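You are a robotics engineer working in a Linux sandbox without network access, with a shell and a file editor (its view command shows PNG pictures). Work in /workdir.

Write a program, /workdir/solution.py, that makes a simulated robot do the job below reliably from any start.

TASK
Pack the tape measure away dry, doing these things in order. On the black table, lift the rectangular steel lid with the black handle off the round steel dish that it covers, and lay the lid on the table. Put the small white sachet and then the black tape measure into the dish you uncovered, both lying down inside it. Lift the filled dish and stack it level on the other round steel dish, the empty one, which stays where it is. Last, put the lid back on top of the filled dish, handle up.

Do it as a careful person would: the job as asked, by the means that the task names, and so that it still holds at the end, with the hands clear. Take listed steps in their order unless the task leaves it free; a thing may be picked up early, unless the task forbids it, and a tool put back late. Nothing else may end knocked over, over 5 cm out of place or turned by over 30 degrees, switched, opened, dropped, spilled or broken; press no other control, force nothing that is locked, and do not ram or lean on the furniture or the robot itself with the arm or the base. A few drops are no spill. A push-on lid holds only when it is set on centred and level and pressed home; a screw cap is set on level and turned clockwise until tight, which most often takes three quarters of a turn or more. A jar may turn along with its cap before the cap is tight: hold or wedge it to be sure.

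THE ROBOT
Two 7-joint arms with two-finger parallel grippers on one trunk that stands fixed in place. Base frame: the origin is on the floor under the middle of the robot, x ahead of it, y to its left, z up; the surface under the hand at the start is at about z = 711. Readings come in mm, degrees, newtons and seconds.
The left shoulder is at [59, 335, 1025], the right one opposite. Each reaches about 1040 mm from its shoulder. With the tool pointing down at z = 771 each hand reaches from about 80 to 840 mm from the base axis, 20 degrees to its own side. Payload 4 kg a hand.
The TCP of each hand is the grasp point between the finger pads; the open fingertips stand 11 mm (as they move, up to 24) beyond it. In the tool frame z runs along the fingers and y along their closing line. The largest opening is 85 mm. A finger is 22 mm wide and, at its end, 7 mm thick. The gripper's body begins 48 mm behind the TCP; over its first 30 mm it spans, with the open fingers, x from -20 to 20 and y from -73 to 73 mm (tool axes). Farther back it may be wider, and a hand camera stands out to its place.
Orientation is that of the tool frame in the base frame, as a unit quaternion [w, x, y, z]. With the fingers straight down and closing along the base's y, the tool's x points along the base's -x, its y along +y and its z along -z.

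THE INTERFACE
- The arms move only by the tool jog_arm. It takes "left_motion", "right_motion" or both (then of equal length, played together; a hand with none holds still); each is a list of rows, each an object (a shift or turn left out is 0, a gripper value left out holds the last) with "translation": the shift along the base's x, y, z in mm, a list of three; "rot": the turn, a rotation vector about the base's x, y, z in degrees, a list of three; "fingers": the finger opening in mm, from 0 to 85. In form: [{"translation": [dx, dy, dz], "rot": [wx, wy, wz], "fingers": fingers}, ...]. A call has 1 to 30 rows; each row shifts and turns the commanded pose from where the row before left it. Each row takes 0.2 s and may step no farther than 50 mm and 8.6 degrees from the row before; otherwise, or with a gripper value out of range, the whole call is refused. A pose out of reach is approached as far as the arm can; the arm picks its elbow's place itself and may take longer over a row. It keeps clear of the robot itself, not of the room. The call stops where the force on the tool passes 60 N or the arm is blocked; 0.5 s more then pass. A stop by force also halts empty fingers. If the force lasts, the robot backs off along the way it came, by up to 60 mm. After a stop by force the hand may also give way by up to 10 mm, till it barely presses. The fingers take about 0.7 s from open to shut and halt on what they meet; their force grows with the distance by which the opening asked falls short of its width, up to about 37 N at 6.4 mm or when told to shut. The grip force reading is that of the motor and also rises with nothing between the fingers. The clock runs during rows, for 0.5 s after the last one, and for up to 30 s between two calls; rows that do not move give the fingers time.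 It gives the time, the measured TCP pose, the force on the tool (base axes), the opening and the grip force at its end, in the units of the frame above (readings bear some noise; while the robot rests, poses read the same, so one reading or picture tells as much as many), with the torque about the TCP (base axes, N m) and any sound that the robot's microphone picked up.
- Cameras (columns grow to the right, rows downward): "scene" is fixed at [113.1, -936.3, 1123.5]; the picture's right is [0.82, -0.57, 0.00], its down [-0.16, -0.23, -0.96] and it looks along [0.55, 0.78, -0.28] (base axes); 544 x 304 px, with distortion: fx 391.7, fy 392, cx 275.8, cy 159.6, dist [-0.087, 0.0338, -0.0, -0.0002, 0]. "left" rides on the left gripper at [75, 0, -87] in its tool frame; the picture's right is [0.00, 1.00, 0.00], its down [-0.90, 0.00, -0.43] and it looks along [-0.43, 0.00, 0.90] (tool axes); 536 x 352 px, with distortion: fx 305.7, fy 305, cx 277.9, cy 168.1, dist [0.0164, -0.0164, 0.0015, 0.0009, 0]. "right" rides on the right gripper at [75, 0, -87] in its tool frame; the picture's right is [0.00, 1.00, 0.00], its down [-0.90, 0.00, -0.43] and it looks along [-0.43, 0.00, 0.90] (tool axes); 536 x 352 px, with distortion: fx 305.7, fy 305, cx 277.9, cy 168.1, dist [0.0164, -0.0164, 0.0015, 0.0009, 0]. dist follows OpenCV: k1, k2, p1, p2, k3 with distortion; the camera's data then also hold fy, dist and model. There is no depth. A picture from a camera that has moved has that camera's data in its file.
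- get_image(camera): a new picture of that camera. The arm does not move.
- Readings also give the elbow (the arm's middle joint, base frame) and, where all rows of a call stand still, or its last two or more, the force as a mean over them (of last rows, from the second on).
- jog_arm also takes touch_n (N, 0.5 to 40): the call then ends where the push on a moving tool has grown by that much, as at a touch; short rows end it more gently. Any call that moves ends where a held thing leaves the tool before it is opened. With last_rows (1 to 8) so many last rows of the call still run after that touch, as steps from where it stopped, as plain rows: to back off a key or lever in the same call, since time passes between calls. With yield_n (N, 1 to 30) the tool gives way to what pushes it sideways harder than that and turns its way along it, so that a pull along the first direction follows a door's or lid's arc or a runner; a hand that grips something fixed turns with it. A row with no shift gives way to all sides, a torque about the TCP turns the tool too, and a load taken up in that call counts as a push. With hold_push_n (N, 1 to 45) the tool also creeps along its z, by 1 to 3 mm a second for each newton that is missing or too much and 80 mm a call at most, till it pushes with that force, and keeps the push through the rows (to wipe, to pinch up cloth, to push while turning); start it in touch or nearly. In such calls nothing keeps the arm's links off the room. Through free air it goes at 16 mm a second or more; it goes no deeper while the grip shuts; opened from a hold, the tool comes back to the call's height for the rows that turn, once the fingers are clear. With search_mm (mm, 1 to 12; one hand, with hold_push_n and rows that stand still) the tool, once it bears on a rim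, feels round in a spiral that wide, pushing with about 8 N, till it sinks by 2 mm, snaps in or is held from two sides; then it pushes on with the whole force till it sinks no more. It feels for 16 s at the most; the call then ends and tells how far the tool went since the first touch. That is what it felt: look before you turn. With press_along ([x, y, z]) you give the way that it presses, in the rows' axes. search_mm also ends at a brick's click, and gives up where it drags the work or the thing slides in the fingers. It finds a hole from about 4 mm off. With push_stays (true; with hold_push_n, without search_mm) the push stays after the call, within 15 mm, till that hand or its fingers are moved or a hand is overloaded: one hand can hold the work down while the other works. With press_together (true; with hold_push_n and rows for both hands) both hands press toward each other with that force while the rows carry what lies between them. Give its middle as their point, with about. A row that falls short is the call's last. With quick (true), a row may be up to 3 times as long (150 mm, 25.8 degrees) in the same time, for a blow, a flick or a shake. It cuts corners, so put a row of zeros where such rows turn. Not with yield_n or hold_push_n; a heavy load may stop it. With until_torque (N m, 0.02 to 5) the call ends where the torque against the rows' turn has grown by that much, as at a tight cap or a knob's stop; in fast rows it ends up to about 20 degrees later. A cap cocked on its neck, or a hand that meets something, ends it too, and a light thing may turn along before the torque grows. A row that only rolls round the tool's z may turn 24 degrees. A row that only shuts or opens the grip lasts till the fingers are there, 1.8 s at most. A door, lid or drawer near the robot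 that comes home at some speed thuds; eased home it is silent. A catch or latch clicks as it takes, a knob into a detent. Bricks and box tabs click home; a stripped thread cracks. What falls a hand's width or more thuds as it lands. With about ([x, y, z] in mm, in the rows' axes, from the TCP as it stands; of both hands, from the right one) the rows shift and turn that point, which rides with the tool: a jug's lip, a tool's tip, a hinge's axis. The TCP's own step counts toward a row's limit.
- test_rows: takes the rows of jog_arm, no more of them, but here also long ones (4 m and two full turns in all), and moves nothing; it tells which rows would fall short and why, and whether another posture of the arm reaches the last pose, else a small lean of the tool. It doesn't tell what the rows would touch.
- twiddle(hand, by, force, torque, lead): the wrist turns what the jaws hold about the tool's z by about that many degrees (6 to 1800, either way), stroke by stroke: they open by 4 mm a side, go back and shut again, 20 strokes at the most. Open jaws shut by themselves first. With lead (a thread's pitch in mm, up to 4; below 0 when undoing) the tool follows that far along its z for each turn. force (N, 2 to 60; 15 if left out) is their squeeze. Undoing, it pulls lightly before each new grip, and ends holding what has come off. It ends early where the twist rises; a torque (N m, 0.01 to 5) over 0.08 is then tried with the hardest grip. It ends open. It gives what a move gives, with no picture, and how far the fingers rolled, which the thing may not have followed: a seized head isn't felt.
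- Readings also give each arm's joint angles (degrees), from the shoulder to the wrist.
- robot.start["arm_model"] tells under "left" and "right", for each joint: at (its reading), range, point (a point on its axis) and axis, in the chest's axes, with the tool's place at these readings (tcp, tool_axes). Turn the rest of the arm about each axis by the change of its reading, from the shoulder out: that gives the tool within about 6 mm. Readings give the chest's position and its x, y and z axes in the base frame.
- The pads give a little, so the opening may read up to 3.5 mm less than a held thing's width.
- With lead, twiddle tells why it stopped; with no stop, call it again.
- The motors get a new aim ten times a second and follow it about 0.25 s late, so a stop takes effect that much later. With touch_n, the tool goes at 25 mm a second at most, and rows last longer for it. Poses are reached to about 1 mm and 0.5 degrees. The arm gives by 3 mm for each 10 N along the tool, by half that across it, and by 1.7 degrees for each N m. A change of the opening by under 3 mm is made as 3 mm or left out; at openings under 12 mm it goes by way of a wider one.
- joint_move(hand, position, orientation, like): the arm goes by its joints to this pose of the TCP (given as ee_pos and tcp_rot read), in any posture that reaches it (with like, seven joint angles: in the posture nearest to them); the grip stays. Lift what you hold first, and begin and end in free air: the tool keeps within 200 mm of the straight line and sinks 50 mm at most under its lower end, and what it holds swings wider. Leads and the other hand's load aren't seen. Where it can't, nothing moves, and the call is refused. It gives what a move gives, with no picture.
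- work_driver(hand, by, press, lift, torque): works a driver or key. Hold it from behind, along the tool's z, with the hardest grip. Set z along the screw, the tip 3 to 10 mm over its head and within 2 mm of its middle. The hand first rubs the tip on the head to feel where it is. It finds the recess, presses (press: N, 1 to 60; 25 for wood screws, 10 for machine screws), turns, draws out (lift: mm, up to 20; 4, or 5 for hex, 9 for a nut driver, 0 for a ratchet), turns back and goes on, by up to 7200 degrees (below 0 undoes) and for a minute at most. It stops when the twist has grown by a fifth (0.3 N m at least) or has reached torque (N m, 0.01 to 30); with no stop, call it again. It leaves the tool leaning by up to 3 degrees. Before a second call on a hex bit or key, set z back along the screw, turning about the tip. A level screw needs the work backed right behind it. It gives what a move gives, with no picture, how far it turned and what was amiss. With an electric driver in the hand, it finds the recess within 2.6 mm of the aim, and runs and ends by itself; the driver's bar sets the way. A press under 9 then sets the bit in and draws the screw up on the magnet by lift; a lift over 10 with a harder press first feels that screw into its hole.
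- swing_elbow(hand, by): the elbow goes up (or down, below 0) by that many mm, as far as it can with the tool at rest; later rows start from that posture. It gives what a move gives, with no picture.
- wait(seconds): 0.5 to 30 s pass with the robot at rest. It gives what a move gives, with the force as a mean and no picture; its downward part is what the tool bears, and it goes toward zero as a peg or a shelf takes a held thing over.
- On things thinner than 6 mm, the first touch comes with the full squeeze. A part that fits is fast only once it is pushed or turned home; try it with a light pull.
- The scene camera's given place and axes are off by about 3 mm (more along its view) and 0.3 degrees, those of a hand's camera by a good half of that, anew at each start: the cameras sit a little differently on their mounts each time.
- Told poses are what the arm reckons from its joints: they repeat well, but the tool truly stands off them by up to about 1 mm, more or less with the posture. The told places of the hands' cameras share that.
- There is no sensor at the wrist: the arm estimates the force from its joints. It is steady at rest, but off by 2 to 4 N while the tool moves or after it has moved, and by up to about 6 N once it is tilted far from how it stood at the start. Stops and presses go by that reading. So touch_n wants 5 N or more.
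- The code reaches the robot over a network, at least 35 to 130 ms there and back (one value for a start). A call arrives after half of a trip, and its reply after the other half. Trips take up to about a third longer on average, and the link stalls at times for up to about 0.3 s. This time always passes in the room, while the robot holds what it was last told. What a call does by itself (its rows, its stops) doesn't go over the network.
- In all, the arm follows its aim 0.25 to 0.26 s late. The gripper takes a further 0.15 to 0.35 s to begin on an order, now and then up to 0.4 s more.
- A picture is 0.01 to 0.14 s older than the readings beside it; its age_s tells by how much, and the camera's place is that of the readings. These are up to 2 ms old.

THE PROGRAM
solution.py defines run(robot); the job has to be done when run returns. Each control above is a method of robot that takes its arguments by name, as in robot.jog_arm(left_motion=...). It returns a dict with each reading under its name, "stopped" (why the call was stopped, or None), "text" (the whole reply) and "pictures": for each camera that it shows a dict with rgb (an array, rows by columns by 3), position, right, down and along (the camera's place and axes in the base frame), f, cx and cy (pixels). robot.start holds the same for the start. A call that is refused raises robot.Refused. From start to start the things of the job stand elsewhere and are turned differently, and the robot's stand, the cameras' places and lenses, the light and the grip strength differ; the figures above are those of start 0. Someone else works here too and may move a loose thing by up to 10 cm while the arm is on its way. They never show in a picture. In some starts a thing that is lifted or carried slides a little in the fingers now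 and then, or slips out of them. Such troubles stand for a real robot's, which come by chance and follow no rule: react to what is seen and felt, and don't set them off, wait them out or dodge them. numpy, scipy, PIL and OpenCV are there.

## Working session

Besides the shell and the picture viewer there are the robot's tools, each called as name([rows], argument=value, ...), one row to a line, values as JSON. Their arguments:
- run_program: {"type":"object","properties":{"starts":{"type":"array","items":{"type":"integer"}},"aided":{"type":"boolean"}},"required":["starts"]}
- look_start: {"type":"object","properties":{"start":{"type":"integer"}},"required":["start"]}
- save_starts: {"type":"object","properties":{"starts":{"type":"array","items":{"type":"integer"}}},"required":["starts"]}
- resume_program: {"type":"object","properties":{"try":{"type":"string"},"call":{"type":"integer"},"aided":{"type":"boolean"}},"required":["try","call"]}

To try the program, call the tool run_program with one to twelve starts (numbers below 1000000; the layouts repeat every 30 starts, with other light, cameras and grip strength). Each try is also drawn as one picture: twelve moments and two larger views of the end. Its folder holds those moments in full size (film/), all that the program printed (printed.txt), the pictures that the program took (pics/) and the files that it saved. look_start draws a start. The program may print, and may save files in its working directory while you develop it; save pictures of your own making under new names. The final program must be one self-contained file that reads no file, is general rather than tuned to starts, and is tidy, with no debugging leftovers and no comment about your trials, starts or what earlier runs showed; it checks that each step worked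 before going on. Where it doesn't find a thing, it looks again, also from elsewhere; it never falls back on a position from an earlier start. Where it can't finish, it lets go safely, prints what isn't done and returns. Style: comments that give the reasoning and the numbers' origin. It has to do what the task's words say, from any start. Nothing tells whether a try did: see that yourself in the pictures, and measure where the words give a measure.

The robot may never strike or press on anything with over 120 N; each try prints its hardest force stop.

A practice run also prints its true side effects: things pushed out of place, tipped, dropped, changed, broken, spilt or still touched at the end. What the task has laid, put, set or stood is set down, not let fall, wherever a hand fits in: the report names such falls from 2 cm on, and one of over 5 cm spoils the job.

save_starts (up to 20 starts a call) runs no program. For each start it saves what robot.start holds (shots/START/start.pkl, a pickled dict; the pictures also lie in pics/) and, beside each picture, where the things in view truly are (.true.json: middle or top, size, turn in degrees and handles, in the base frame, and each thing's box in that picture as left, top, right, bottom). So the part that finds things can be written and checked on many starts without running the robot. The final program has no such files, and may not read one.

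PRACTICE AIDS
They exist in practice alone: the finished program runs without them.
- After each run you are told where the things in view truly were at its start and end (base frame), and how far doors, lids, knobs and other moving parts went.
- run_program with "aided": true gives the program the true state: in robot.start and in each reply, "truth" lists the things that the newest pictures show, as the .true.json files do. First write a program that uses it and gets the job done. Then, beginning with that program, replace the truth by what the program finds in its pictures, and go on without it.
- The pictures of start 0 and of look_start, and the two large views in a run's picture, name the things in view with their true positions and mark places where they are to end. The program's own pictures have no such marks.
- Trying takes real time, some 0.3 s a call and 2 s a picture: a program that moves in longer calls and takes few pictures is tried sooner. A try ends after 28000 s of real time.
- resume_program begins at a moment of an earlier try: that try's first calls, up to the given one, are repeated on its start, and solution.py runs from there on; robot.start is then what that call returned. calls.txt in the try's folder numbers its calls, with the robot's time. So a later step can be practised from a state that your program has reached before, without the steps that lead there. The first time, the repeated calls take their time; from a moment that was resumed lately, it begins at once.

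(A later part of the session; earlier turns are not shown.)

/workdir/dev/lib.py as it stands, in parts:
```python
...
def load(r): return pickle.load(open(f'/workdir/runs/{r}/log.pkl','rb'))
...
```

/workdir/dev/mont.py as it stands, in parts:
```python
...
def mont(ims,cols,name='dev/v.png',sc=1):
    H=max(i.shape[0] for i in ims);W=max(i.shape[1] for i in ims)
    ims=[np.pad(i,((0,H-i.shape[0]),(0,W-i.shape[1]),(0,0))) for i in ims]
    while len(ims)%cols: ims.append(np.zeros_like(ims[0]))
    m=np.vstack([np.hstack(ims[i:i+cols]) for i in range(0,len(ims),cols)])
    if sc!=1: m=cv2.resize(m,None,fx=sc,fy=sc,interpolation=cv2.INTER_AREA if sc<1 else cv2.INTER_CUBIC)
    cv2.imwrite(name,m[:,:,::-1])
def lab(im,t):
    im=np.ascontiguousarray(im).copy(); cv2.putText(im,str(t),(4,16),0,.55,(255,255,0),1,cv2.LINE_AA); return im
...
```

```bash
cd /workdir && cat src/40_plan.py; cat dev/lib.py dev/mont.py dev/t1.py dev/plantest.py; cat solution.py | tail -60
```

```text
# ---------------------------------------------------------------------------------------------
# Choosing grips and places
# ---------------------------------------------------------------------------------------------

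APPROACH = 75.0     # from this far back along the fingers the gripped point is in mid-picture
OVER = 14.0         # what is carried passes this far above the highest thing in its way


@dataclass
class Grip:
    """How a kind of thing is held: the opening on the way in, the opening asked for in the grip,
    the readings that mean it is held, the opening to let go, and the room the hand needs."""
    wide: float
    asked: float
    holds: tuple
    loose: float
    room: float


GRIPS = {
    "lid": Grip(32.0, 0.0, (4.0, 14.0), 28.0, 3.0),
    # Asking for 5 mm under its width holds the sachet without the full squeeze.
    "sachet": Grip(60.0, 27.0, (29.0, 50.0), 50.0, 3.0),
    "tape": Grip(78.0, 0.0, (49.0, 72.0), 68.0, 2.0),
    "dish": Grip(20.0, 0.0, (2.5, 11.0), 16.0, 0.0),
}


def hand_points(opening):
    """Points on the hand's outside, in the tool frame: pads, links, body, wrist and camera."""
    half, tip = opening / 2, fingertip(opening)
    finger = np.vstack([grid([-11, 0, 11], [half, half + 7], tip - np.array([0, 12, 24, 36])),
                        grid([-14, 14], [half + 18], [tip - 42]),
                        grid([-20, 0, 20], [half + 31], [tip - 58, tip - 80])])
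    ring = 42 * heading_vector(np.arange(0, 360, 45))
    return np.vstack([finger, finger * [1, -1, 1], grid([-20, 20], [-35, 0, 35], [-48, -63]),
                      ring - 78 * UP, ring - 130 * UP, ring - 190 * UP,
                      CAMERA_AT + grid([-20, 20], [-22, 22], [-15, 15])])


def in_base(poses, points):
    """Tool-frame points in the base frame, for each pose."""
    poses = np.asarray(poses, float)
    return points @ np.swapaxes(tool_axes(poses), -1, -2) + poses[..., None, :3]


def box_gap(points, length, width, height):
    over = np.abs(points - height / 2 * UP) - np.array([length, width, height]) / 2
    return np.linalg.norm(np.maximum(over, 0), axis=-1) + np.minimum(over.max(-1), 0)


def gap(thing, points):
    """Distance from points to a thing. A dish counts as solid under its wall, not under its floor."""
    p = thing.to_local(points)
    if thing.kind == "dish":
        r, z = np.hypot(p[..., 0], p[..., 1]), p[..., 2]
        wall = np.clip((z - FLOOR_Z) / (RIM_Z - FLOOR_Z), 0, 1) * (RIM_R - FLOOR_R) + FLOOR_R - 2
        beside = np.maximum(wall - r, r - RIM_R)
        return np.where(z > RIM_Z, np.hypot(np.maximum(beside, 0), z - RIM_Z), beside)
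    if thing.kind == "lid":
        return np.minimum(box_gap(p, *LID_SIZE, LID_PLATE),
                          box_gap(p, 2 * BAR_HALF + BAR_WIDTH, BAR_WIDTH, LID_BAR + BAR_WIDTH / 2))
    return box_gap(p, *(SACHET_SIZE if thing.kind == "sachet" else TAPE_SIZE))


def crowding(points, things, least, enough=8.0):
    """A cost for each set of points: 0 with `enough` more room than `least`, infinite under it."""
    room = np.full(points.shape[:-2], np.inf)
    for thing in things:
        room = np.minimum(room, gap(thing, points).min(-1))
    return np.where(room < least, np.inf, np.clip(1 - (room - least) / enough, 0, 1) ** 2)


def pinch_poses(point, angles, width, depth, lowest):
    """Poses that have `point` between the pads, `depth` short of the fingertips, lifted where a
    corner of the opened or closing fingertips would come below the height `lowest`."""
    poses = np.hstack([np.tile(point, (len(angles), 1)), angles])
    poses = backed(poses, fingertip(width) - depth)
    corners = grid([-11, 11], [-width / 2 - 16, width / 2 + 16], [fingertip(width)])
    low = in_base(poses, corners)[..., 2].min(-1)
    return shifted(poses, np.maximum(lowest - low, 0)[:, None] * UP)


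def grasps(thing):
    """Poses that grip the thing, each with a cost. Leaning hands reach farther, but cost more."""
    if thing.kind == "lid":
        # Across the bar, which lies 17 mm up the pads so that a small slide does not lose it.
        # The bar is round, so the hand may lean about it as well as along it.
        angles = grid([thing.yaw, thing.yaw + 180], np.arange(0, 51, 5), np.arange(-35, 36, 7))
        plate = thing.at[2] + LID_PLATE + 4 + 0.5 * thing.tilt
        return (pinch_poses(thing.to_base(LID_BAR * UP), angles, BAR_WIDTH, 17, plate),
                angles[:, 1] / 30 + np.abs(angles[:, 2]) / 15)
    if thing.kind == "sachet":
        # By two opposite edges, fingertips on the table. A pitched finger meets the 4 mm edge
        # with its lower corner only, so that corner goes beside the sachet's middle.
        angles = grid(thing.yaw + np.arange(0, 360, 7.5), [0, *np.arange(15, 61, 3)], [0])
        askew = np.abs(wrap(angles[:, 0] - thing.yaw, 90))
        lengthwise = np.abs(wrap(angles[:, 0] - thing.yaw, 180)) < 45
        pitch = np.radians(angles[:, 1])
        poses = pinch_poses(thing.at, angles, SACHET_SIZE[0], 0, thing.at[2])
        ahead = np.where(pitch > 0, 11 * np.cos(pitch) - 1.5 / np.tan(pitch + 1e-6), 0)
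        return (shifted(poses, ahead[:, None] * heading_vector(angles[:, 0])),
                angles[:, 1] / 30 + (askew / 18) ** 2 + 0.3 * lengthwise)
    if thing.kind == "tape":
        # Along the belt clip the pads meet two plain faces. Across it one pad would bear on the
        # lock slide, and on one diagonal on the hook; those are for a tape out of easier reach.
        angles = grid(thing.yaw + np.arange(0, 360, 7.5), np.arange(0, 56, 5), [0, -7, 7, -14, 14])
        closing = wrap(angles[:, 0] - 90 - thing.yaw, 180)
        awkward = np.interp(closing, [-90, -75, -60, -22, -15, -7, 0, 7, 15, 30, 60, 75, 90],
                            [7, 8, 14, 14, 2, 0.5, 0, 0.5, 2, 8, 9, 8, 7])
        poses = pinch_poses(thing.at + 15 * UP, angles, TAPE_SIZE[0], 11, thing.at[2] + 4)
        return poses, angles[:, 1] / 30 + (angles[:, 2] / 9) ** 2 + awkward
    # The dish by its wall, the pads parallel to it. The filled dish weighs about 5 N, 70 mm from
    # the pads; a weak grip of 20 N bears that moment only over most of the wall's 30 mm.
    where, flip = grid(np.arange(0, 360, 10), [-1, 1]).T
    angles = np.stack([where + 90 * flip, np.zeros_like(where), flip * WALL_LEAN], -1)
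    rim = thing.at + (RIM_R - 2) * heading_vector(where) + RIM_Z * UP
    return backed(np.hstack([rim, angles]), fingertip(5.0) - 26), np.zeros(len(where))


def outline(kind):
    """Points round a thing's foot, in its own frame."""
    if kind == "dish":
        return RIM_R * heading_vector(np.arange(0, 360, 15))
    size = {"lid": LID_SIZE, "sachet": SACHET_SIZE, "tape": TAPE_SIZE}[kind]
    points = grid(np.linspace(-1, 1, 5), np.linspace(-1, 1, 5), [0])
    points = points[np.abs(points).max(1) == 1] * [size[0] / 2, size[1] / 2, 0]
    return np.vstack([points, [31, -33, 0]]) if kind == "tape" else points      # its hook


def goals_at(point):
    """Goals are rows of x, y, z, yaw, cost: here one place, turned any way."""
    return grid(*np.reshape(point, (3, 1)), np.arange(0, 360, 10), [0])


def goals_inside(kind, dish, others):
    """Places on the dish's floor. The tape is higher than the wall, so it must not lie on the
    sachet: the sachet goes toward the wall, and the tape beside it, off the middle, where it
    leaves the lid leaning least and room for a finger at the wall."""
    wanted, radii = (35.0, [28, 35]) if kind == "sachet" else (19.0, [7, 13, 19, 25])
    radius, where, yaw = grid(radii, np.arange(0, 360, 30), np.arange(0, 360, 15)).T
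    at = dish.at + radius[:, None] * heading_vector(where) + FLOOR_Z * UP
    foot = spin(outline(kind), yaw[:, None]) + at[:, None] + 2 * UP
    cost = (((radius - wanted) / 10) ** 2 + crowding(foot, [dish], 1.5, 4.0)
            + 2 * crowding(foot, others, 2.0))
    return np.column_stack([at, yaw, cost])[np.isfinite(cost)]


def carried(pose, thing, goals):
    """The tool poses that bring a thing, held at `pose`, to each goal, keeping it level."""
    turn = goals[:, 3] - thing.yaw
    return np.column_stack([goals[:, :3] + spin(pose[:3] - thing.at, turn), pose[3] + turn,
                            np.tile(pose[4:], (len(goals), 1))])


@dataclass
class Plan:
    cost: float
    hand: Hand
    pick: np.ndarray
    place: np.ndarray
    goal: np.ndarray


def plan_place(hand, pick, thing, goals, others, height):
    """The best goal for a thing that is held at `pick` and carried with its foot at `height`."""
    places = hand.unwound(carried(pick, thing, goals))
    cost = goals[:, 4] + hand.strain(places) + np.abs(places[:, 3] - pick[3]) / 150
    ok = np.flatnonzero(np.isfinite(cost))
    if len(ok):
        grip = GRIPS[thing.kind]
        cost[ok] += crowding(in_base(places[ok], hand_points(grip.loose)), others, grip.room)
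        ok = np.argsort(cost)[:60]
        above = shifted(places[ok], (height - goals[ok, 2:3]) * UP)
        total = cost[ok] + hand.path_strain(shifted(pick, (height - thing.at[2]) * UP), above)
        best = np.argmin(total)
        if np.isfinite(total[best]):
            return Plan(total[best], hand, pick, places[ok[best]], goals[ok[best]])
    return None


def plan_transfer(hands, thing, goals, near_pick, near_place, height, extra_cost):
    """The cheapest hand, grip and goal. Grips are tried from the cheapest on, until one alone
    costs more than the best whole plan so far."""
    grip, options = GRIPS[thing.kind], []
    poses, base_cost = grasps(thing)
    for hand in hands:
        picks = hand.unwound(poses)
        cost = base_cost + np.maximum(hand.strain(picks), hand.strain(backed(picks, APPROACH)))
        picks, cost = picks[np.isfinite(cost)], cost[np.isfinite(cost)]
        if len(picks):
            points = in_base(picks, hand_points(grip.wide))
            cost += crowding(points, near_pick, grip.room) + extra_cost(hand, picks, points)
            options += [(c, hand, p) for c, p in zip(cost, picks) if np.isfinite(c)]
    best = None
    for cost, hand, pick in sorted(options, key=lambda option: option[0]):
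        if best and cost >= best.cost:
            break
        plan = plan_place(hand, pick, thing, goals, near_place, height)
        if plan and (not best or cost + plan.cost < best.cost):
            best = replace(plan, cost=cost + plan.cost)
    return best


def view_poses(hand, point, distance, slant):
    """Poses from which the hand's camera has `point` a little above mid-picture, clear of the
    fingers, from about that distance and that angle off the vertical; each with a cost."""
    angles = grid(np.arange(0, 360, 15), np.arange(-25, 86, 10), np.arange(-45, 46, 15))
    poses = np.hstack([np.zeros((len(angles), 3)), angles])
    axes = tool_axes(poses)
    sight = axes @ (CAMERA_ALONG - 0.12 * CAMERA_DOWN)
    sight /= np.linalg.norm(sight, axis=1, keepdims=True)
    poses[:, :3] = point - distance * sight - axes @ CAMERA_AT
    poses = hand.unwound(poses)
    cost = hand.strain(poses) + ((np.degrees(np.arccos(-sight[:, 2])) - slant) / 12) ** 2
    ok = np.isfinite(cost) & (poses[:, 2] > CLEAR_Z - 15)
    return poses[ok], cost[ok]


def arm_line(hand, poses):
    """Points along the forearm and the hand, for keeping two arms apart."""
    poses = np.atleast_2d(poses)
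    q = np.radians(hand.posture(poses)[0])
    elbow = hand.shoulder + hand.upper * (np.cos(q[:, 1:2]) * UP + np.sin(q[:, 1:2])
                                          * heading_vector(np.degrees(-hand.side * q[:, 0])))
    wrist, tcp = backed(poses, hand.length)[:, :3], poses[:, :3]
    share = np.linspace(0, 1, 4)[:, None, None]
    return np.swapaxes(np.concatenate([elbow + share * (wrist - elbow),
                                       wrist + share * (tcp - wrist)]), 0, 1)


import pickle,json,time,sys,glob,os
sys.path.insert(0,'/workdir/dev')
from mont import mont,lab
exec(''.join(open(f).read() for f in sorted(glob.glob('/workdir/src/[1-9]*.py'))))
np.set_printoptions(suppress=True,precision=1,linewidth=200)
KIND={'parts bath lid':'lid','steel parts dish':'dish','desiccant sachet':'sachet','tape measure':'tape'}
HH={'lid':19,'dish':21,'sachet':2,'tape':16.5}
def truths(tr,kind=None):
    return [replace(Thing(KIND[t['name']],np.array(t['centre'])-HH[KIND[t['name']]]*UP,t['yaw']),score=t['tilt']) for t in tr if t['name'] in KIND and kind in (None,KIND[t['name']])]
def mkview(l):
    if 'pose' in l: return View(l['cam'],l['pose'][:3],tool_axes(l['pose']),l['w'])
    return View(l['cam'],l['p'],l['R'],l['w'])
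def load(r): return pickle.load(open(f'/workdir/runs/{r}/log.pkl','rb'))
def draw(v,things,im=None,col=(0,255,0),mask=True):
    if im is None:
        im=v.rgb.astype(np.uint8).copy()
        if mask: im[v.clear==0,0]=np.minimum(255,im[v.clear==0,0].astype(int)+60)
    for t in things:
        if t is None: continue
        for u in v.project(t.to_base(SHAPES[t.kind].edges[:,:3])):
            if 0<=u[0]<im.shape[1]-1 and 0<=u[1]<im.shape[0]-1: im[int(round(u[1])),int(round(u[0]))]=col
    return im
import sys,pickle,cv2,numpy as np
def mont(ims,cols,name='dev/v.png',sc=1):
    H=max(i.shape[0] for i in ims);W=max(i.shape[1] for i in ims)
    ims=[np.pad(i,((0,H-i.shape[0]),(0,W-i.shape[1]),(0,0))) for i in ims]
    while len(ims)%cols: ims.append(np.zeros_like(ims[0]))
    m=np.vstack([np.hstack(ims[i:i+cols]) for i in range(0,len(ims),cols)])
    if sc!=1: m=cv2.resize(m,None,fx=sc,fy=sc,interpolation=cv2.INTER_AREA if sc<1 else cv2.INTER_CUBIC)
    cv2.imwrite(name,m[:,:,::-1])
def lab(im,t):
    im=np.ascontiguousarray(im).copy(); cv2.putText(im,str(t),(4,16),0,.55,(255,255,0),1,cv2.LINE_AA); return im
if __name__=='__main__':
    log=pickle.load(open(sys.argv[1]+'/log.pkl','rb'))
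    sel=[int(a) for a in sys.argv[3:]] or range(len(log))
    mont([lab(log[i]['cam']['rgb'],f"{i} {log[i]['name']}") for i in sel],int(sys.argv[2]))
    print([(i,l['name']) for i,l in enumerate(log)])
exec(open('/workdir/dev/lib.py').read())
ims=[]
for r in ('007_start30','007_start37'):
    log=load(r); V=[mkview(l) for l in log]
    t0=time.time(); ch,d=free_table(V); print(time.time()-t0)
    ims.append(np.dstack([np.clip(d*2,0,255),(d==0)*120,(d>95)*255]).astype(np.uint8)[::-1])
    T=[]; [T.extend(truths(l['truth'])) for l in log]
    for kind,z in (('lid',753),('dish',711),('sachet',711),('tape',711)):
        t0=time.time(); F=[refine(t,V) for t in search(kind,V,z,*WORK_AREA,4)]
        tr=min([t for t in T if t.kind==kind],key=F[0].apart)
        print(kind,F[0].at-tr.at,round(wrap(F[0].yaw-tr.yaw),1),[round(f.score,2) for f in F],[f.at[:2] for f in F[1:3]],'%.1fs'%(time.time()-t0))
    ims.append(draw(V[2],[]))
log=load('005_start20'); ims+=[draw(mkview(log[i]),[]) for i in (1,14)]
mont(ims,3)
import pickle,json,time,sys
exec(''.join(open(f'src/{n}.py').read() for n in ('10_head','30_arm','40_plan')))
np.set_printoptions(suppress=True,precision=0,linewidth=200)
class Rb: pass
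for s in range(30):
    rb=Rb(); rb.start=pickle.load(open(f'shots/{s}/start.pkl','rb')); B=Body(rb)
    th=json.load(open(f'shots/{s}/pics/000_left.true.json'))['things']
    T=lambda k,t:Thing(k,np.array([*t['centre'][:2],t['foot_top_z'][0]]),t['yaw'])
    g=lambda n,k:[T(k,t) for t in th if t['name']==n]
    lid=g('parts bath lid','lid')[0]; d1,d2=sorted(g('steel parts dish','dish'),key=lambda d:d.apart(lid)); sa=g('desiccant sachet','sachet')[0]; ta=g('tape measure','tape')[0]
    if s==0: print([(h.shoulder,h.upper,h.fore,h.length,h.pose) for h in B.hands])
    t0=time.time(); z=lambda h,p,q:0
    out=[]
    def rep(n,p):
        out.append(f"{n} None" if p is None else f"{n} {p.hand.name[0]} c{p.cost:.1f} {p.pick[3:]}>{p.place[3]:.0f}")
    p=plan_transfer(B.hands,sa,goals_inside('sachet',d1,[]),[d1,d2,ta],[d1,d2,ta],767,z); rep('sa',p)
    sa2=Thing('sachet',p.goal[:3],p.goal[3])
    p=plan_transfer(B.hands,ta,goals_inside('tape',d1,[sa2]),[d1,d2],[d1,d2,sa2],767,z); rep('ta',p)
    ta2=Thing('tape',p.goal[:3],p.goal[3])
    p=plan_transfer(B.hands,d1,goals_at(d2.at+28*UP),[ta2,d2],[],767,z); rep('di',p)
    p=plan_transfer(B.hands,lid,goals_at(d2.at+61*UP),[],[],790,z); rep('li',p)
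    print(s,' | '.join(out),'%.1fs'%(time.time()-t0))
    grip, options = GRIPS[thing.kind], []
    poses, base_cost = grasps(thing)
    for hand in hands:
        picks = hand.unwound(poses)
        cost = base_cost + np.maximum(hand.strain(picks), hand.strain(backed(picks, APPROACH)))
        picks, cost = picks[np.isfinite(cost)], cost[np.isfinite(cost)]
        if len(picks):
            points = in_base(picks, hand_points(grip.wide))
            cost += crowding(points, near_pick, grip.room) + extra_cost(hand, picks, points)
            options += [(c, hand, p) for c, p in zip(cost, picks) if np.isfinite(c)]
    best = None
    for cost, hand, pick in sorted(options, key=lambda option: option[0]):
        if best and cost >= best.cost:
            break
        plan = plan_place(hand, pick, thing, goals, near_place, height)
        if plan and (not best or cost + plan.cost < best.cost):
            best = replace(plan, cost=cost + plan.cost)
    return best


def view_poses(hand, point, distance, slant):
    """Poses from which the hand's camera has `point` a little above mid-picture, clear of the
    fingers, from about that distance and that angle off the vertical; each with a cost."""
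    angles = grid(np.arange(0, 360, 15), np.arange(-25, 86, 10), np.arange(-45, 46, 15))
    poses = np.hstack([np.zeros((len(angles), 3)), angles])
    axes = tool_axes(poses)
    sight = axes @ (CAMERA_ALONG - 0.12 * CAMERA_DOWN)
    sight /= np.linalg.norm(sight, axis=1, keepdims=True)
    poses[:, :3] = point - distance * sight - axes @ CAMERA_AT
    poses = hand.unwound(poses)
    cost = hand.strain(poses) + ((np.degrees(np.arccos(-sight[:, 2])) - slant) / 12) ** 2
    ok = np.isfinite(cost) & (poses[:, 2] > CLEAR_Z - 15)
    return poses[ok], cost[ok]


def arm_line(hand, poses):
    """Points along the forearm and the hand, for keeping two arms apart."""
    poses = np.atleast_2d(poses)
    q = np.radians(hand.posture(poses)[0])
    elbow = hand.shoulder + hand.upper * (np.cos(q[:, 1:2]) * UP + np.sin(q[:, 1:2])
                                          * heading_vector(np.degrees(-hand.side * q[:, 0])))
    wrist, tcp = backed(poses, hand.length)[:, :3], poses[:, :3]
    share = np.linspace(0, 1, 4)[:, None, None]
    return np.swapaxes(np.concatenate([elbow + share * (wrist - elbow),
                                       wrist + share * (tcp - wrist)]), 0, 1)


import pickle
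def run(robot):
    B=Body(robot); log=[]
    for hand,y in zip(B.hands,(210,-110)):
        for x in (400,600,790):
            p=np.array([x,y,1030,0,25,0.])
            hand.travel(p)
            r=robot.get_image(camera=hand.name)
            log.append(dict(name='survey',cam=r['pictures'][hand.name],truth=r['truth'],pose=hand.pose,w=hand.opening,hand=hand.name))
        if hand.name=='left':
            hand.grip(0); print('GRIP',hand.read('grasp_force'),hand.opening)
        hand.park()
    pickle.dump(log,open('log.pkl','wb'))
```

```bash
cd /workdir && python3 dev/mont.py runs/007_start37 3 && ls runs runs/006_start20 && cp dev/v.png dev/v1.png && python3 dev/mont.py runs/006_start20 3
```

```text
[(0, 'survey'), (1, 'survey'), (2, 'survey'), (3, 'survey'), (4, 'survey'), (5, 'survey')]
runs:
003_start22
004_start20
005_start20
006_start20
007_start30
007_start37

runs/006_start20:
calls.txt
film
film.png
log.pkl
pics
printed.txt
solution.py
[(0, 'dish'), (1, 'dish shut'), (2, 'dish up'), (3, 'dish over'), (4, 'dish down'), (5, 'dish free'), (6, 'stack'), (7, 'lid over'), (8, 'lid on'), (9, 'end'), (10, 'side')]
```

View /workdir/dev/v1.png

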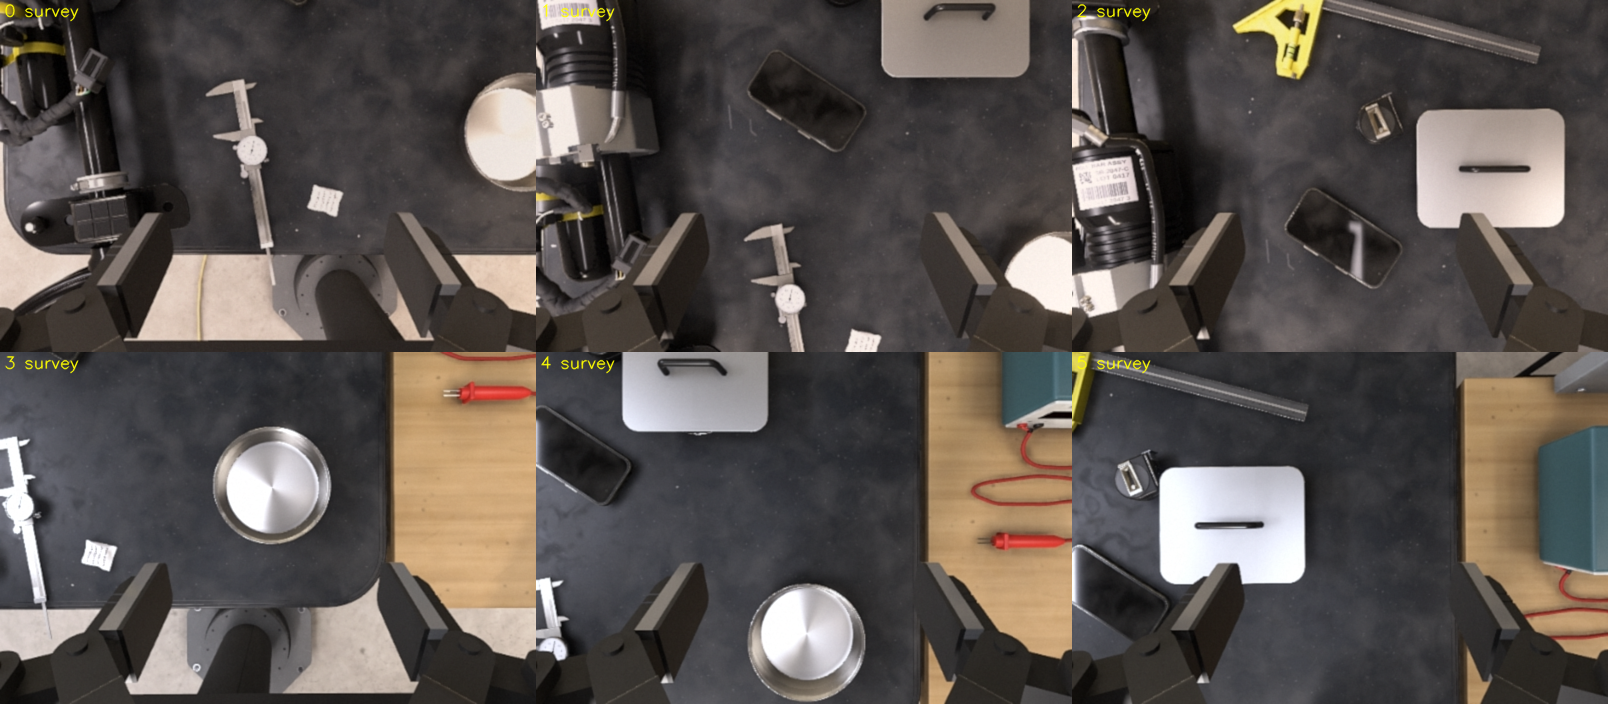

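View /workdir/dev/v.png

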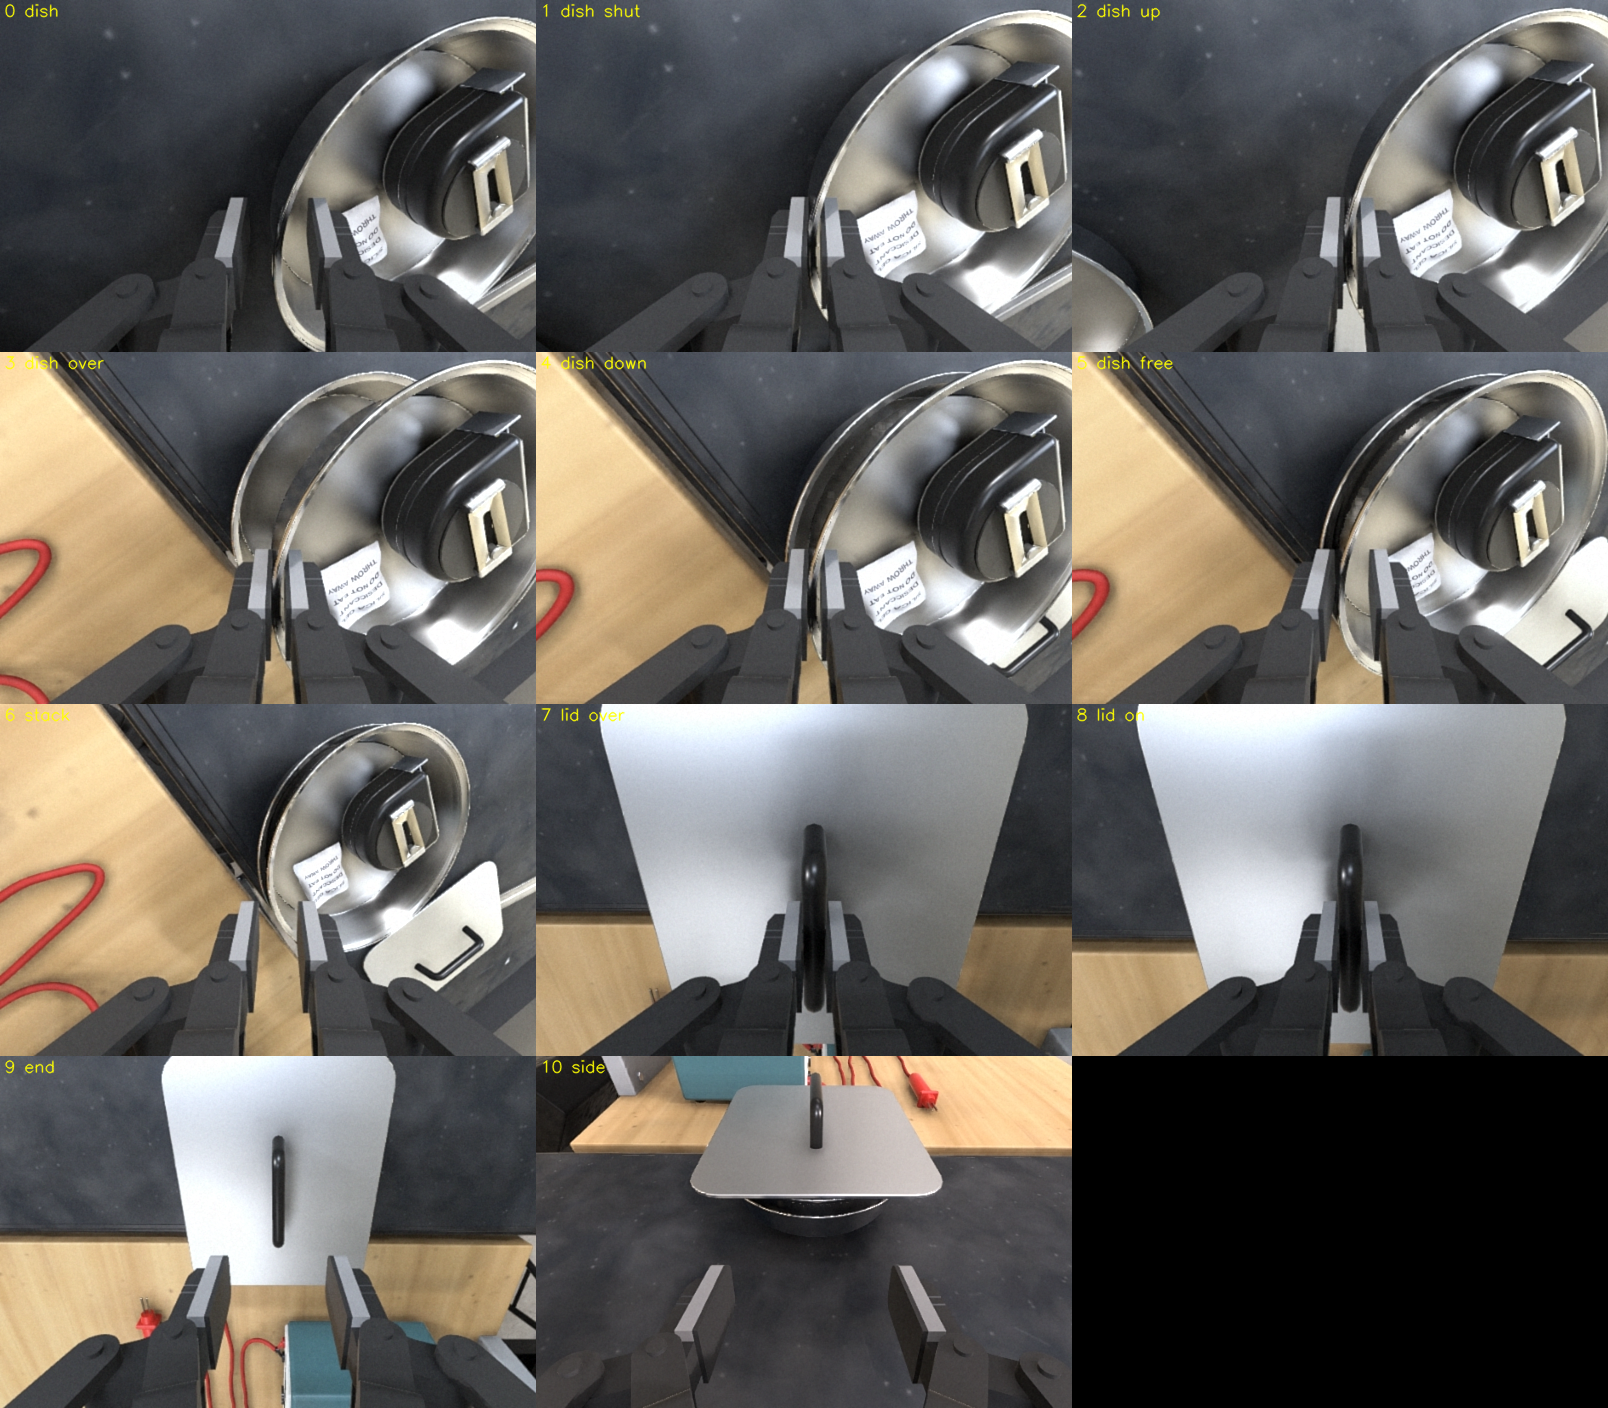

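```bash
cd /workdir && cat > dev/lay.py <<'E'
import json,numpy as np,cv2
from mont import mont,lab
ims=[]
for s in range(30):
    th={}
    for c in ('left','right','scene'):
        for t in json.load(open(f'shots/{s}/pics/000_{c}.true.json'))['things']:
            th[(t['name'],tuple(np.round(t['centre'])))]=t
    if s==0: print([(t['name'],t.get('size'),t['foot_top_z']) for t in th.values()])
    im=np.zeros((260,300,3),np.uint8)+30
    P=lambda x,y:(int((600-y)/4),int((1200-x)/4))
    for t in th.values():
        if 'size' not in t: continue
        L,W=t['size'][:2]; a=np.radians(t['yaw']); c,sn=np.cos(a),np.sin(a)
        pts=np.array([P(t['centre'][0]+c*u*L/2-sn*v*W/2,t['centre'][1]+sn*u*L/2+c*v*W/2) for u,v in((1,1),(-1,1),(-1,-1),(1,-1))])
        col={'parts bath lid':(0,200,255),'steel parts dish':(0,255,0),'desiccant sachet':(255,255,255),'tape measure':(255,60,60)}.get(t['name'],(130,130,130))
        cv2.polylines(im,[pts],True,col,1)
    im[0]=im[:,0]=90
    ims.append(lab(im,s))
mont(ims,6)
E
PYTHONPATH=dev python3 dev/lay.py
```

```text
Traceback (most recent call last):
  File "/workdir/dev/lay.py", line 1, in <module>
    import json,numpy as np,cv2
ModuleNotFoundError: No module named 'cv2'
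```

View /workdir/dev/v.png

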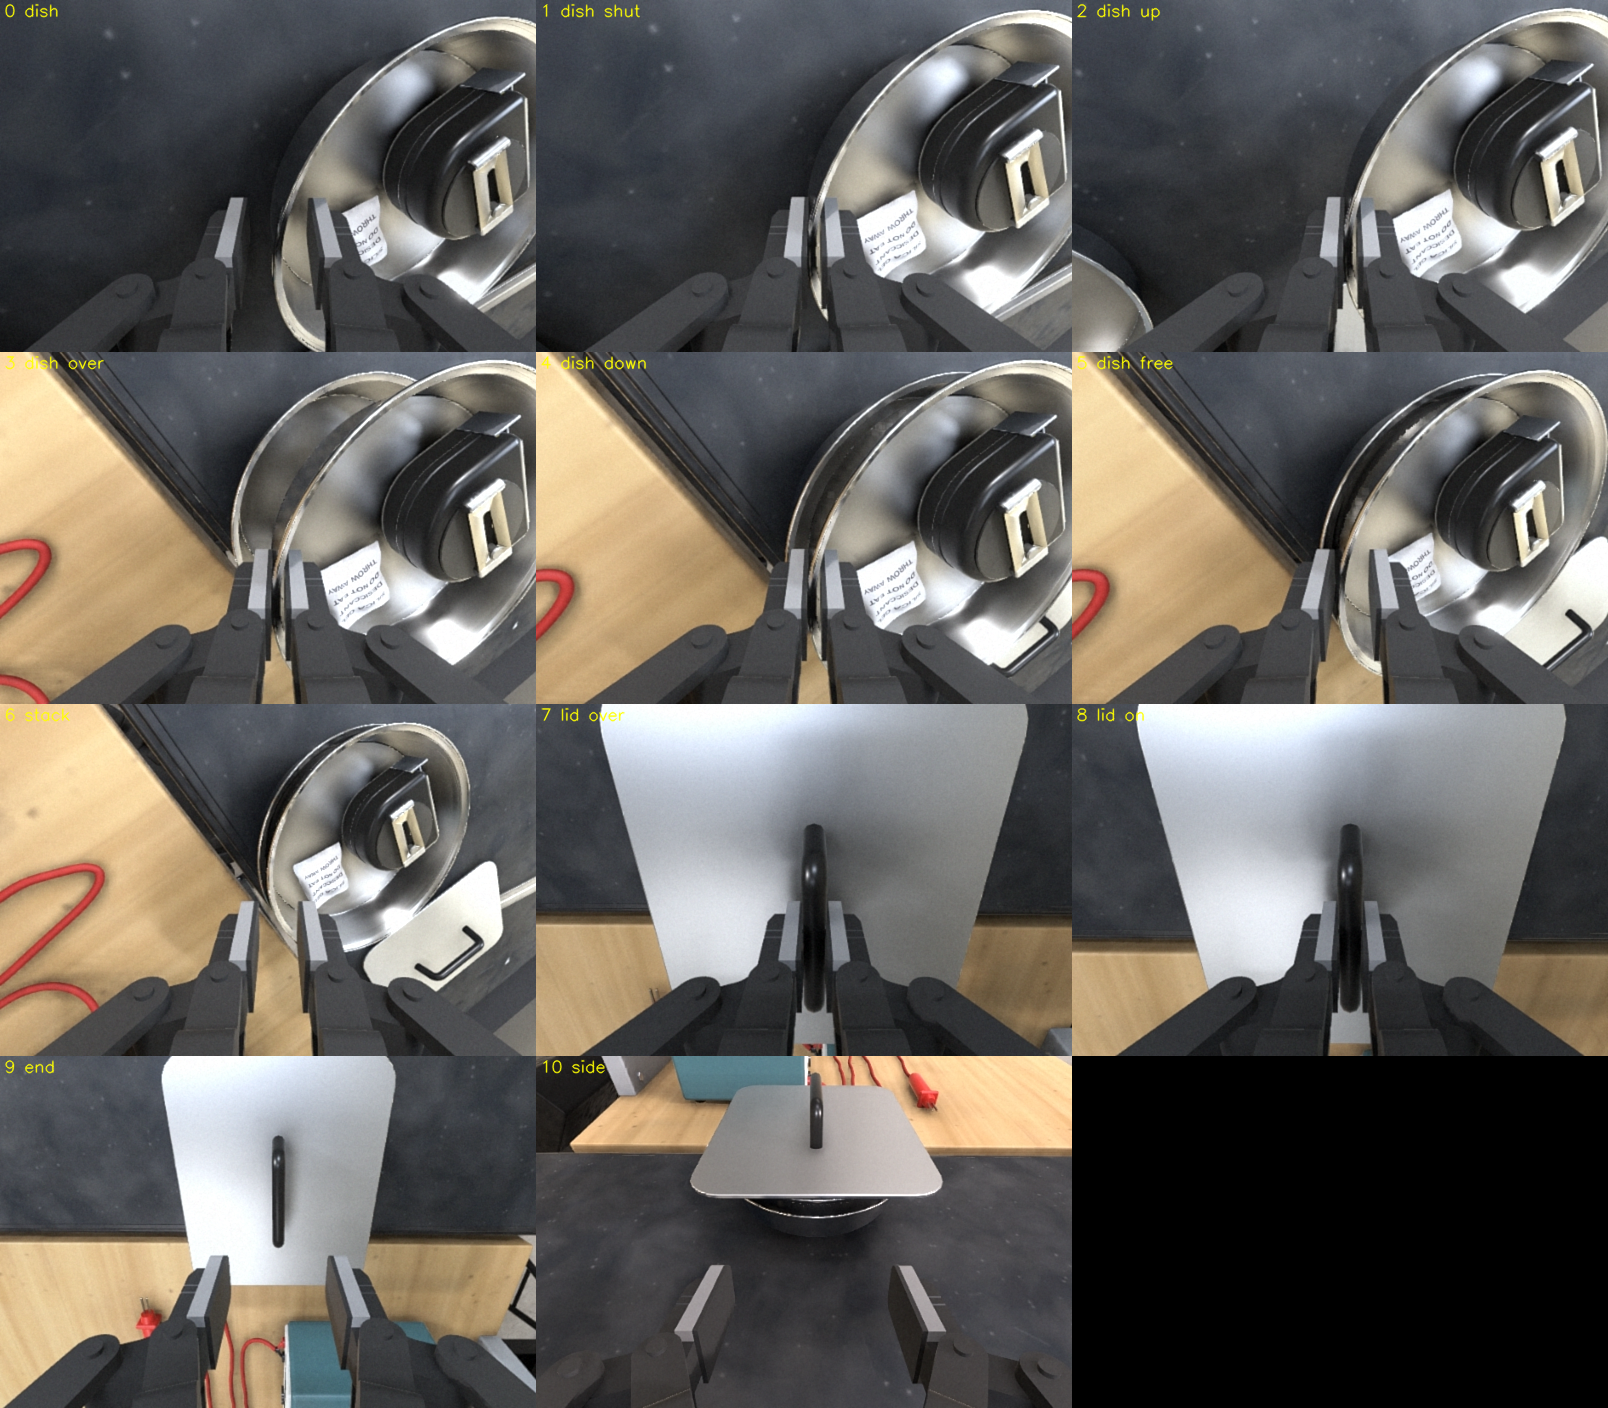

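```bash
cd /workdir && python3 dev/lay.py && echo ok
```

```text
Traceback (most recent call last):
  File "/workdir/dev/lay.py", line 8, in <module>
    th[(t['name'],tuple(np.round(t['centre'])))]=t
                                 ~^^^^^^^^^^
KeyError: 'centre'
```

```bash
cd /workdir && python3 -c "
import json
for c in ('left','scene'):
  for t in json.load(open(f'shots/0/pics/000_{c}.true.json'))['things']: print(str(t)[:260])
"
```

```text
{'name': 'parts bath lid', 'centre': [586.0, 63.0, 772.0], 'size': [182.0, 147.0, 38.0], 'yaw': 90.0, 'tilt': 0, 'foot_top_z': [753.0, 791.0], 'box': [81, 103, 252, 218]}
{'name': 'black card table', 'top': [666.0, -66.0, 711.0], 'size': [800.0, 800.0], 'yaw': 90.0}
{'name': 'desiccant sachet', 'centre': [849.0, -44.0, 713.0], 'size': [32.0, 40.0, 4.0], 'yaw': 109.0, 'tilt': 0, 'foot_top_z': [711.0, 715.0]}
{'name': 'steel parts dish', 'centre': [586.0, 63.0, 732.0], 'size': [150.0, 146.0, 42.0], 'yaw': 90.0, 'tilt': 0, 'foot_top_z': [711.0, 753.0], 'box': [146, 100, 183, 103]}
{'name': 'tape measure', 'centre': [498.0, -165.0, 728.0], 'size': [56.0, 54.0, 33.0], 'yaw': -138.0, 'tilt': 0, 'foot_top_z': [711.0, 744.0], 'box': [-6, 68, 13, 105]}
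{'name': 'steel parts dish', 'centre': [876.0, 216.0, 732.0], 'size': [150.0, 146.0, 42.0], 'yaw': -48.0, 'tilt': 0, 'foot_top_z': [711.0, 753.0], 'box': [249, 284, 343, 356]}
{'name': 'tape hook', 'centre': [471.0, -157.0, 725.0], 'handles': [[456.0, -162.0, 725.0]], 'moves': 'slides', 'axis': [-0.74, -0.67, 0.0], 'now': -0.0, 'shut_open': [0.0, 210.0]}
{'name': 'tape lock slide', 'centre': [482.0, -142.0, 725.0], 'handles': [[481.0, -141.0, 725.0]], 'moves': 'slides', 'axis': [-0.74, -0.67, 0.0], 'now': 0.0, 'shut_open': [0.0, 6.0], 'box': [-6, 69, 2, 79]}
{'name': 'yellow square head', 'centre': [388.0, -190.0, 721.0], 'handles': [[429.0, -177.0, 724.0]], 'moves': 'slides', 'axis': [0.25, 0.97, -0.03], 'now': -0.0, 'shut_open': [-20.0, 301.0]}
{'name': 'square lock nut', 'centre': [379.0, -179.0, 724.0], 'handles': [[379.0, -179.0, 724.0]], 'moves': 'turns', 'axis': [-0.96, 0.27, 0.0], 'pivot': [372.0, -177.0, 724.0], 'now': 180.0, 'shut_open': [0.0, 180.0]}
{'name': 'short bush bracket', 'centre': [377.0, -419.0, 780.0], 'handles': [[390.0, -499.0, 843.0]], 'moves': 'turns', 'axis': [-0.99, -0.16, 0.0], 'pivot': [377.0, -420.0, 766.0], 'now': 0.0, 'shut_open': [0.0, 45.0]}
{'name': 'mobile phone', 'centre': [681.0, -121.0, 716.0], 'size': [158.0, 77.0, 11.0], 'yaw': 57.0, 'tilt': 0, 'foot_top_z': [711.0, 722.0], 'box': [-1, 168, 122, 253]}
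{'name': 'combination square', 'centre': [381.0, -40.0, 717.0], 'size': [394.0, 24.0, 2.0], 'yaw': 76.0, 'tilt': 1, 'foot_top_z': [711.0, 723.0], 'box': [72, -18, 247, 29]}
{'name': 'blue bleed nipple cap', 'centre': [627.0, -470.0, 788.0], 'size': [15.0, 15.0, 16.0], 'yaw': 99.0, 'tilt': 0, 'foot_top_z': [780.0, 796.0]}
{'name': 'sway bar', 'centre': [818.0, -490.0, 757.0], 'size': [398.0, 954.0, 173.0], 'yaw': 99.0, 'tilt': 0, 'foot_top_z': [671.0, 844.0]}
{'name': 'test supply', 'centre': [563.0, 540.0, 763.0], 'size': [136.0, 166.0, 104.0], 'yaw': 90.0, 'tilt': 0, 'foot_top_z': [711.0, 815.0], 'box': [488, 66, 564, 231]}
{'name': 'parts bath lid', 'centre': [586.0, 63.0, 772.0], 'size': [182.0, 147.0, 38.0], 'yaw': 90.0, 'tilt': 0, 'foot_top_z': [753.0, 791.0], 'box': [181, 160, 249, 186]}
{'name': 'black card table', 'top': [666.0, -66.0, 711.0], 'size': [800.0, 800.0], 'yaw': 90.0}
{'name': 'desiccant sachet', 'centre': [849.0, -44.0, 713.0], 'size': [32.0, 40.0, 4.0], 'yaw': 109.0, 'tilt': 0, 'foot_top_z': [711.0, 715.0], 'box': [299, 177, 314, 182]}
{'name': 'steel parts dish', 'centre': [586.0, 63.0, 732.0], 'size': [150.0, 146.0, 42.0], 'yaw': 90.0, 'tilt': 0, 'foot_top_z': [711.0, 753.0], 'box': [189, 177, 237, 194]}
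{'name': 'tape measure', 'centre': [498.0, -165.0, 728.0], 'size': [56.0, 54.0, 33.0], 'yaw': -138.0, 'tilt': 0, 'foot_top_z': [711.0, 744.0], 'box': [209, 207, 236, 228]}
{'name': 'steel parts dish', 'centre': [876.0, 216.0, 732.0], 'size': [150.0, 146.0, 42.0], 'yaw': -48.0, 'tilt': 0, 'foot_top_z': [711.0, 753.0], 'box': [247, 144, 288, 163]}
{'name': 'tape hook', 'centre': [471.0, -157.0, 725.0], 'handles': [[456.0, -162.0, 725.0]], 'moves': 'slides', 'axis': [-0.74, -0.67, 0.0], 'now': -0.0, 'shut_open': [0.0, 210.0], 'box': [206, 218, 212, 225]}
{'name': 'tape lock slide', 'centre': [482.0, -142.0, 725.0], 'handles': [[481.0, -141.0, 725.0]], 'moves': 'slides', 'axis': [-0.74, -0.67, 0.0], 'now': 0.0, 'shut_open': [0.0, 6.0]}
{'name': 'yellow square head', 'centre': [388.0, -190.0, 721.0], 'handles': [[429.0, -177.0, 724.0]], 'moves': 'slides', 'axis': [0.25, 0.97, -0.03], 'now': -0.0, 'shut_open': [-20.0, 301.0], 'box': [159, 223, 217, 252]}
{'name': 'square lock nut', 'centre': [379.0, -179.0, 724.0], 'handles': [[379.0, -179.0, 724.0]], 'moves': 'turns', 'axis': [-0.96, 0.27, 0.0], 'pivot': [372.0, -177.0, 724.0], 'now': 180.0, 'shut_open': [0.0, 180.0], 'box': [175, 231, 183, 237]}
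{'name': 'short bush bracket', 'centre': [377.0, -419.0, 780.0], 'handles': [[390.0, -499.0, 843.0]], 'moves': 'turns', 'axis': [-0.99, -0.16, 0.0], 'pivot': [377.0, -420.0, 766.0], 'now': 0.0, 'shut_open': [0.0, 45.0], 'box': [197, 225, 272, 290]}
{'name': 'mobile phone', 'centre': [681.0, -121.0, 716.0], 'size': [158.0, 77.0, 11.0], 'yaw': 57.0, 'tilt': 0, 'foot_top_z': [711.0, 722.0], 'box': [263, 187, 292, 212]}
{'name': 'combination square', 'centre': [381.0, -40.0, 717.0], 'size': [394.0, 24.0, 2.0], 'yaw': 76.0, 'tilt': 1, 'foot_top_z': [711.0, 723.0], 'box': [150, 189, 173, 252]}
{'name': 'blue bleed nipple cap', 'centre': [627.0, -470.0, 788.0], 'size': [15.0, 15.0, 16.0], 'yaw': 99.0, 'tilt': 0, 'foot_top_z': [780.0, 796.0], 'box': [355, 222, 362, 230]}
{'name': 'sway bar', 'centre': [818.0, -490.0, 757.0], 'size': [398.0, 954.0, 173.0], 'yaw': 99.0, 'tilt': 0, 'foot_top_z': [671.0, 844.0], 'box': [249, 159, 562, 273]}
{'name': 'test supply', 'centre': [563.0, 540.0, 763.0], 'size': [136.0, 166.0, 104.0], 'yaw': 90.0, 'tilt': 0, 'foot_top_z': [711.0, 815.0], 'box': [127, 124, 181, 160]}
```

```bash
cd /workdir && sed -i "s/th\[(t\['name'\],tuple(np.round(t\['centre'\])))\]=t/t.setdefault('centre',t.get('top')); th[(t['name'],tuple(np.round(t['centre'])))]=t/; /if s==0/d" dev/lay.py && python3 dev/lay.py && echo ok
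```

```text
ok
```

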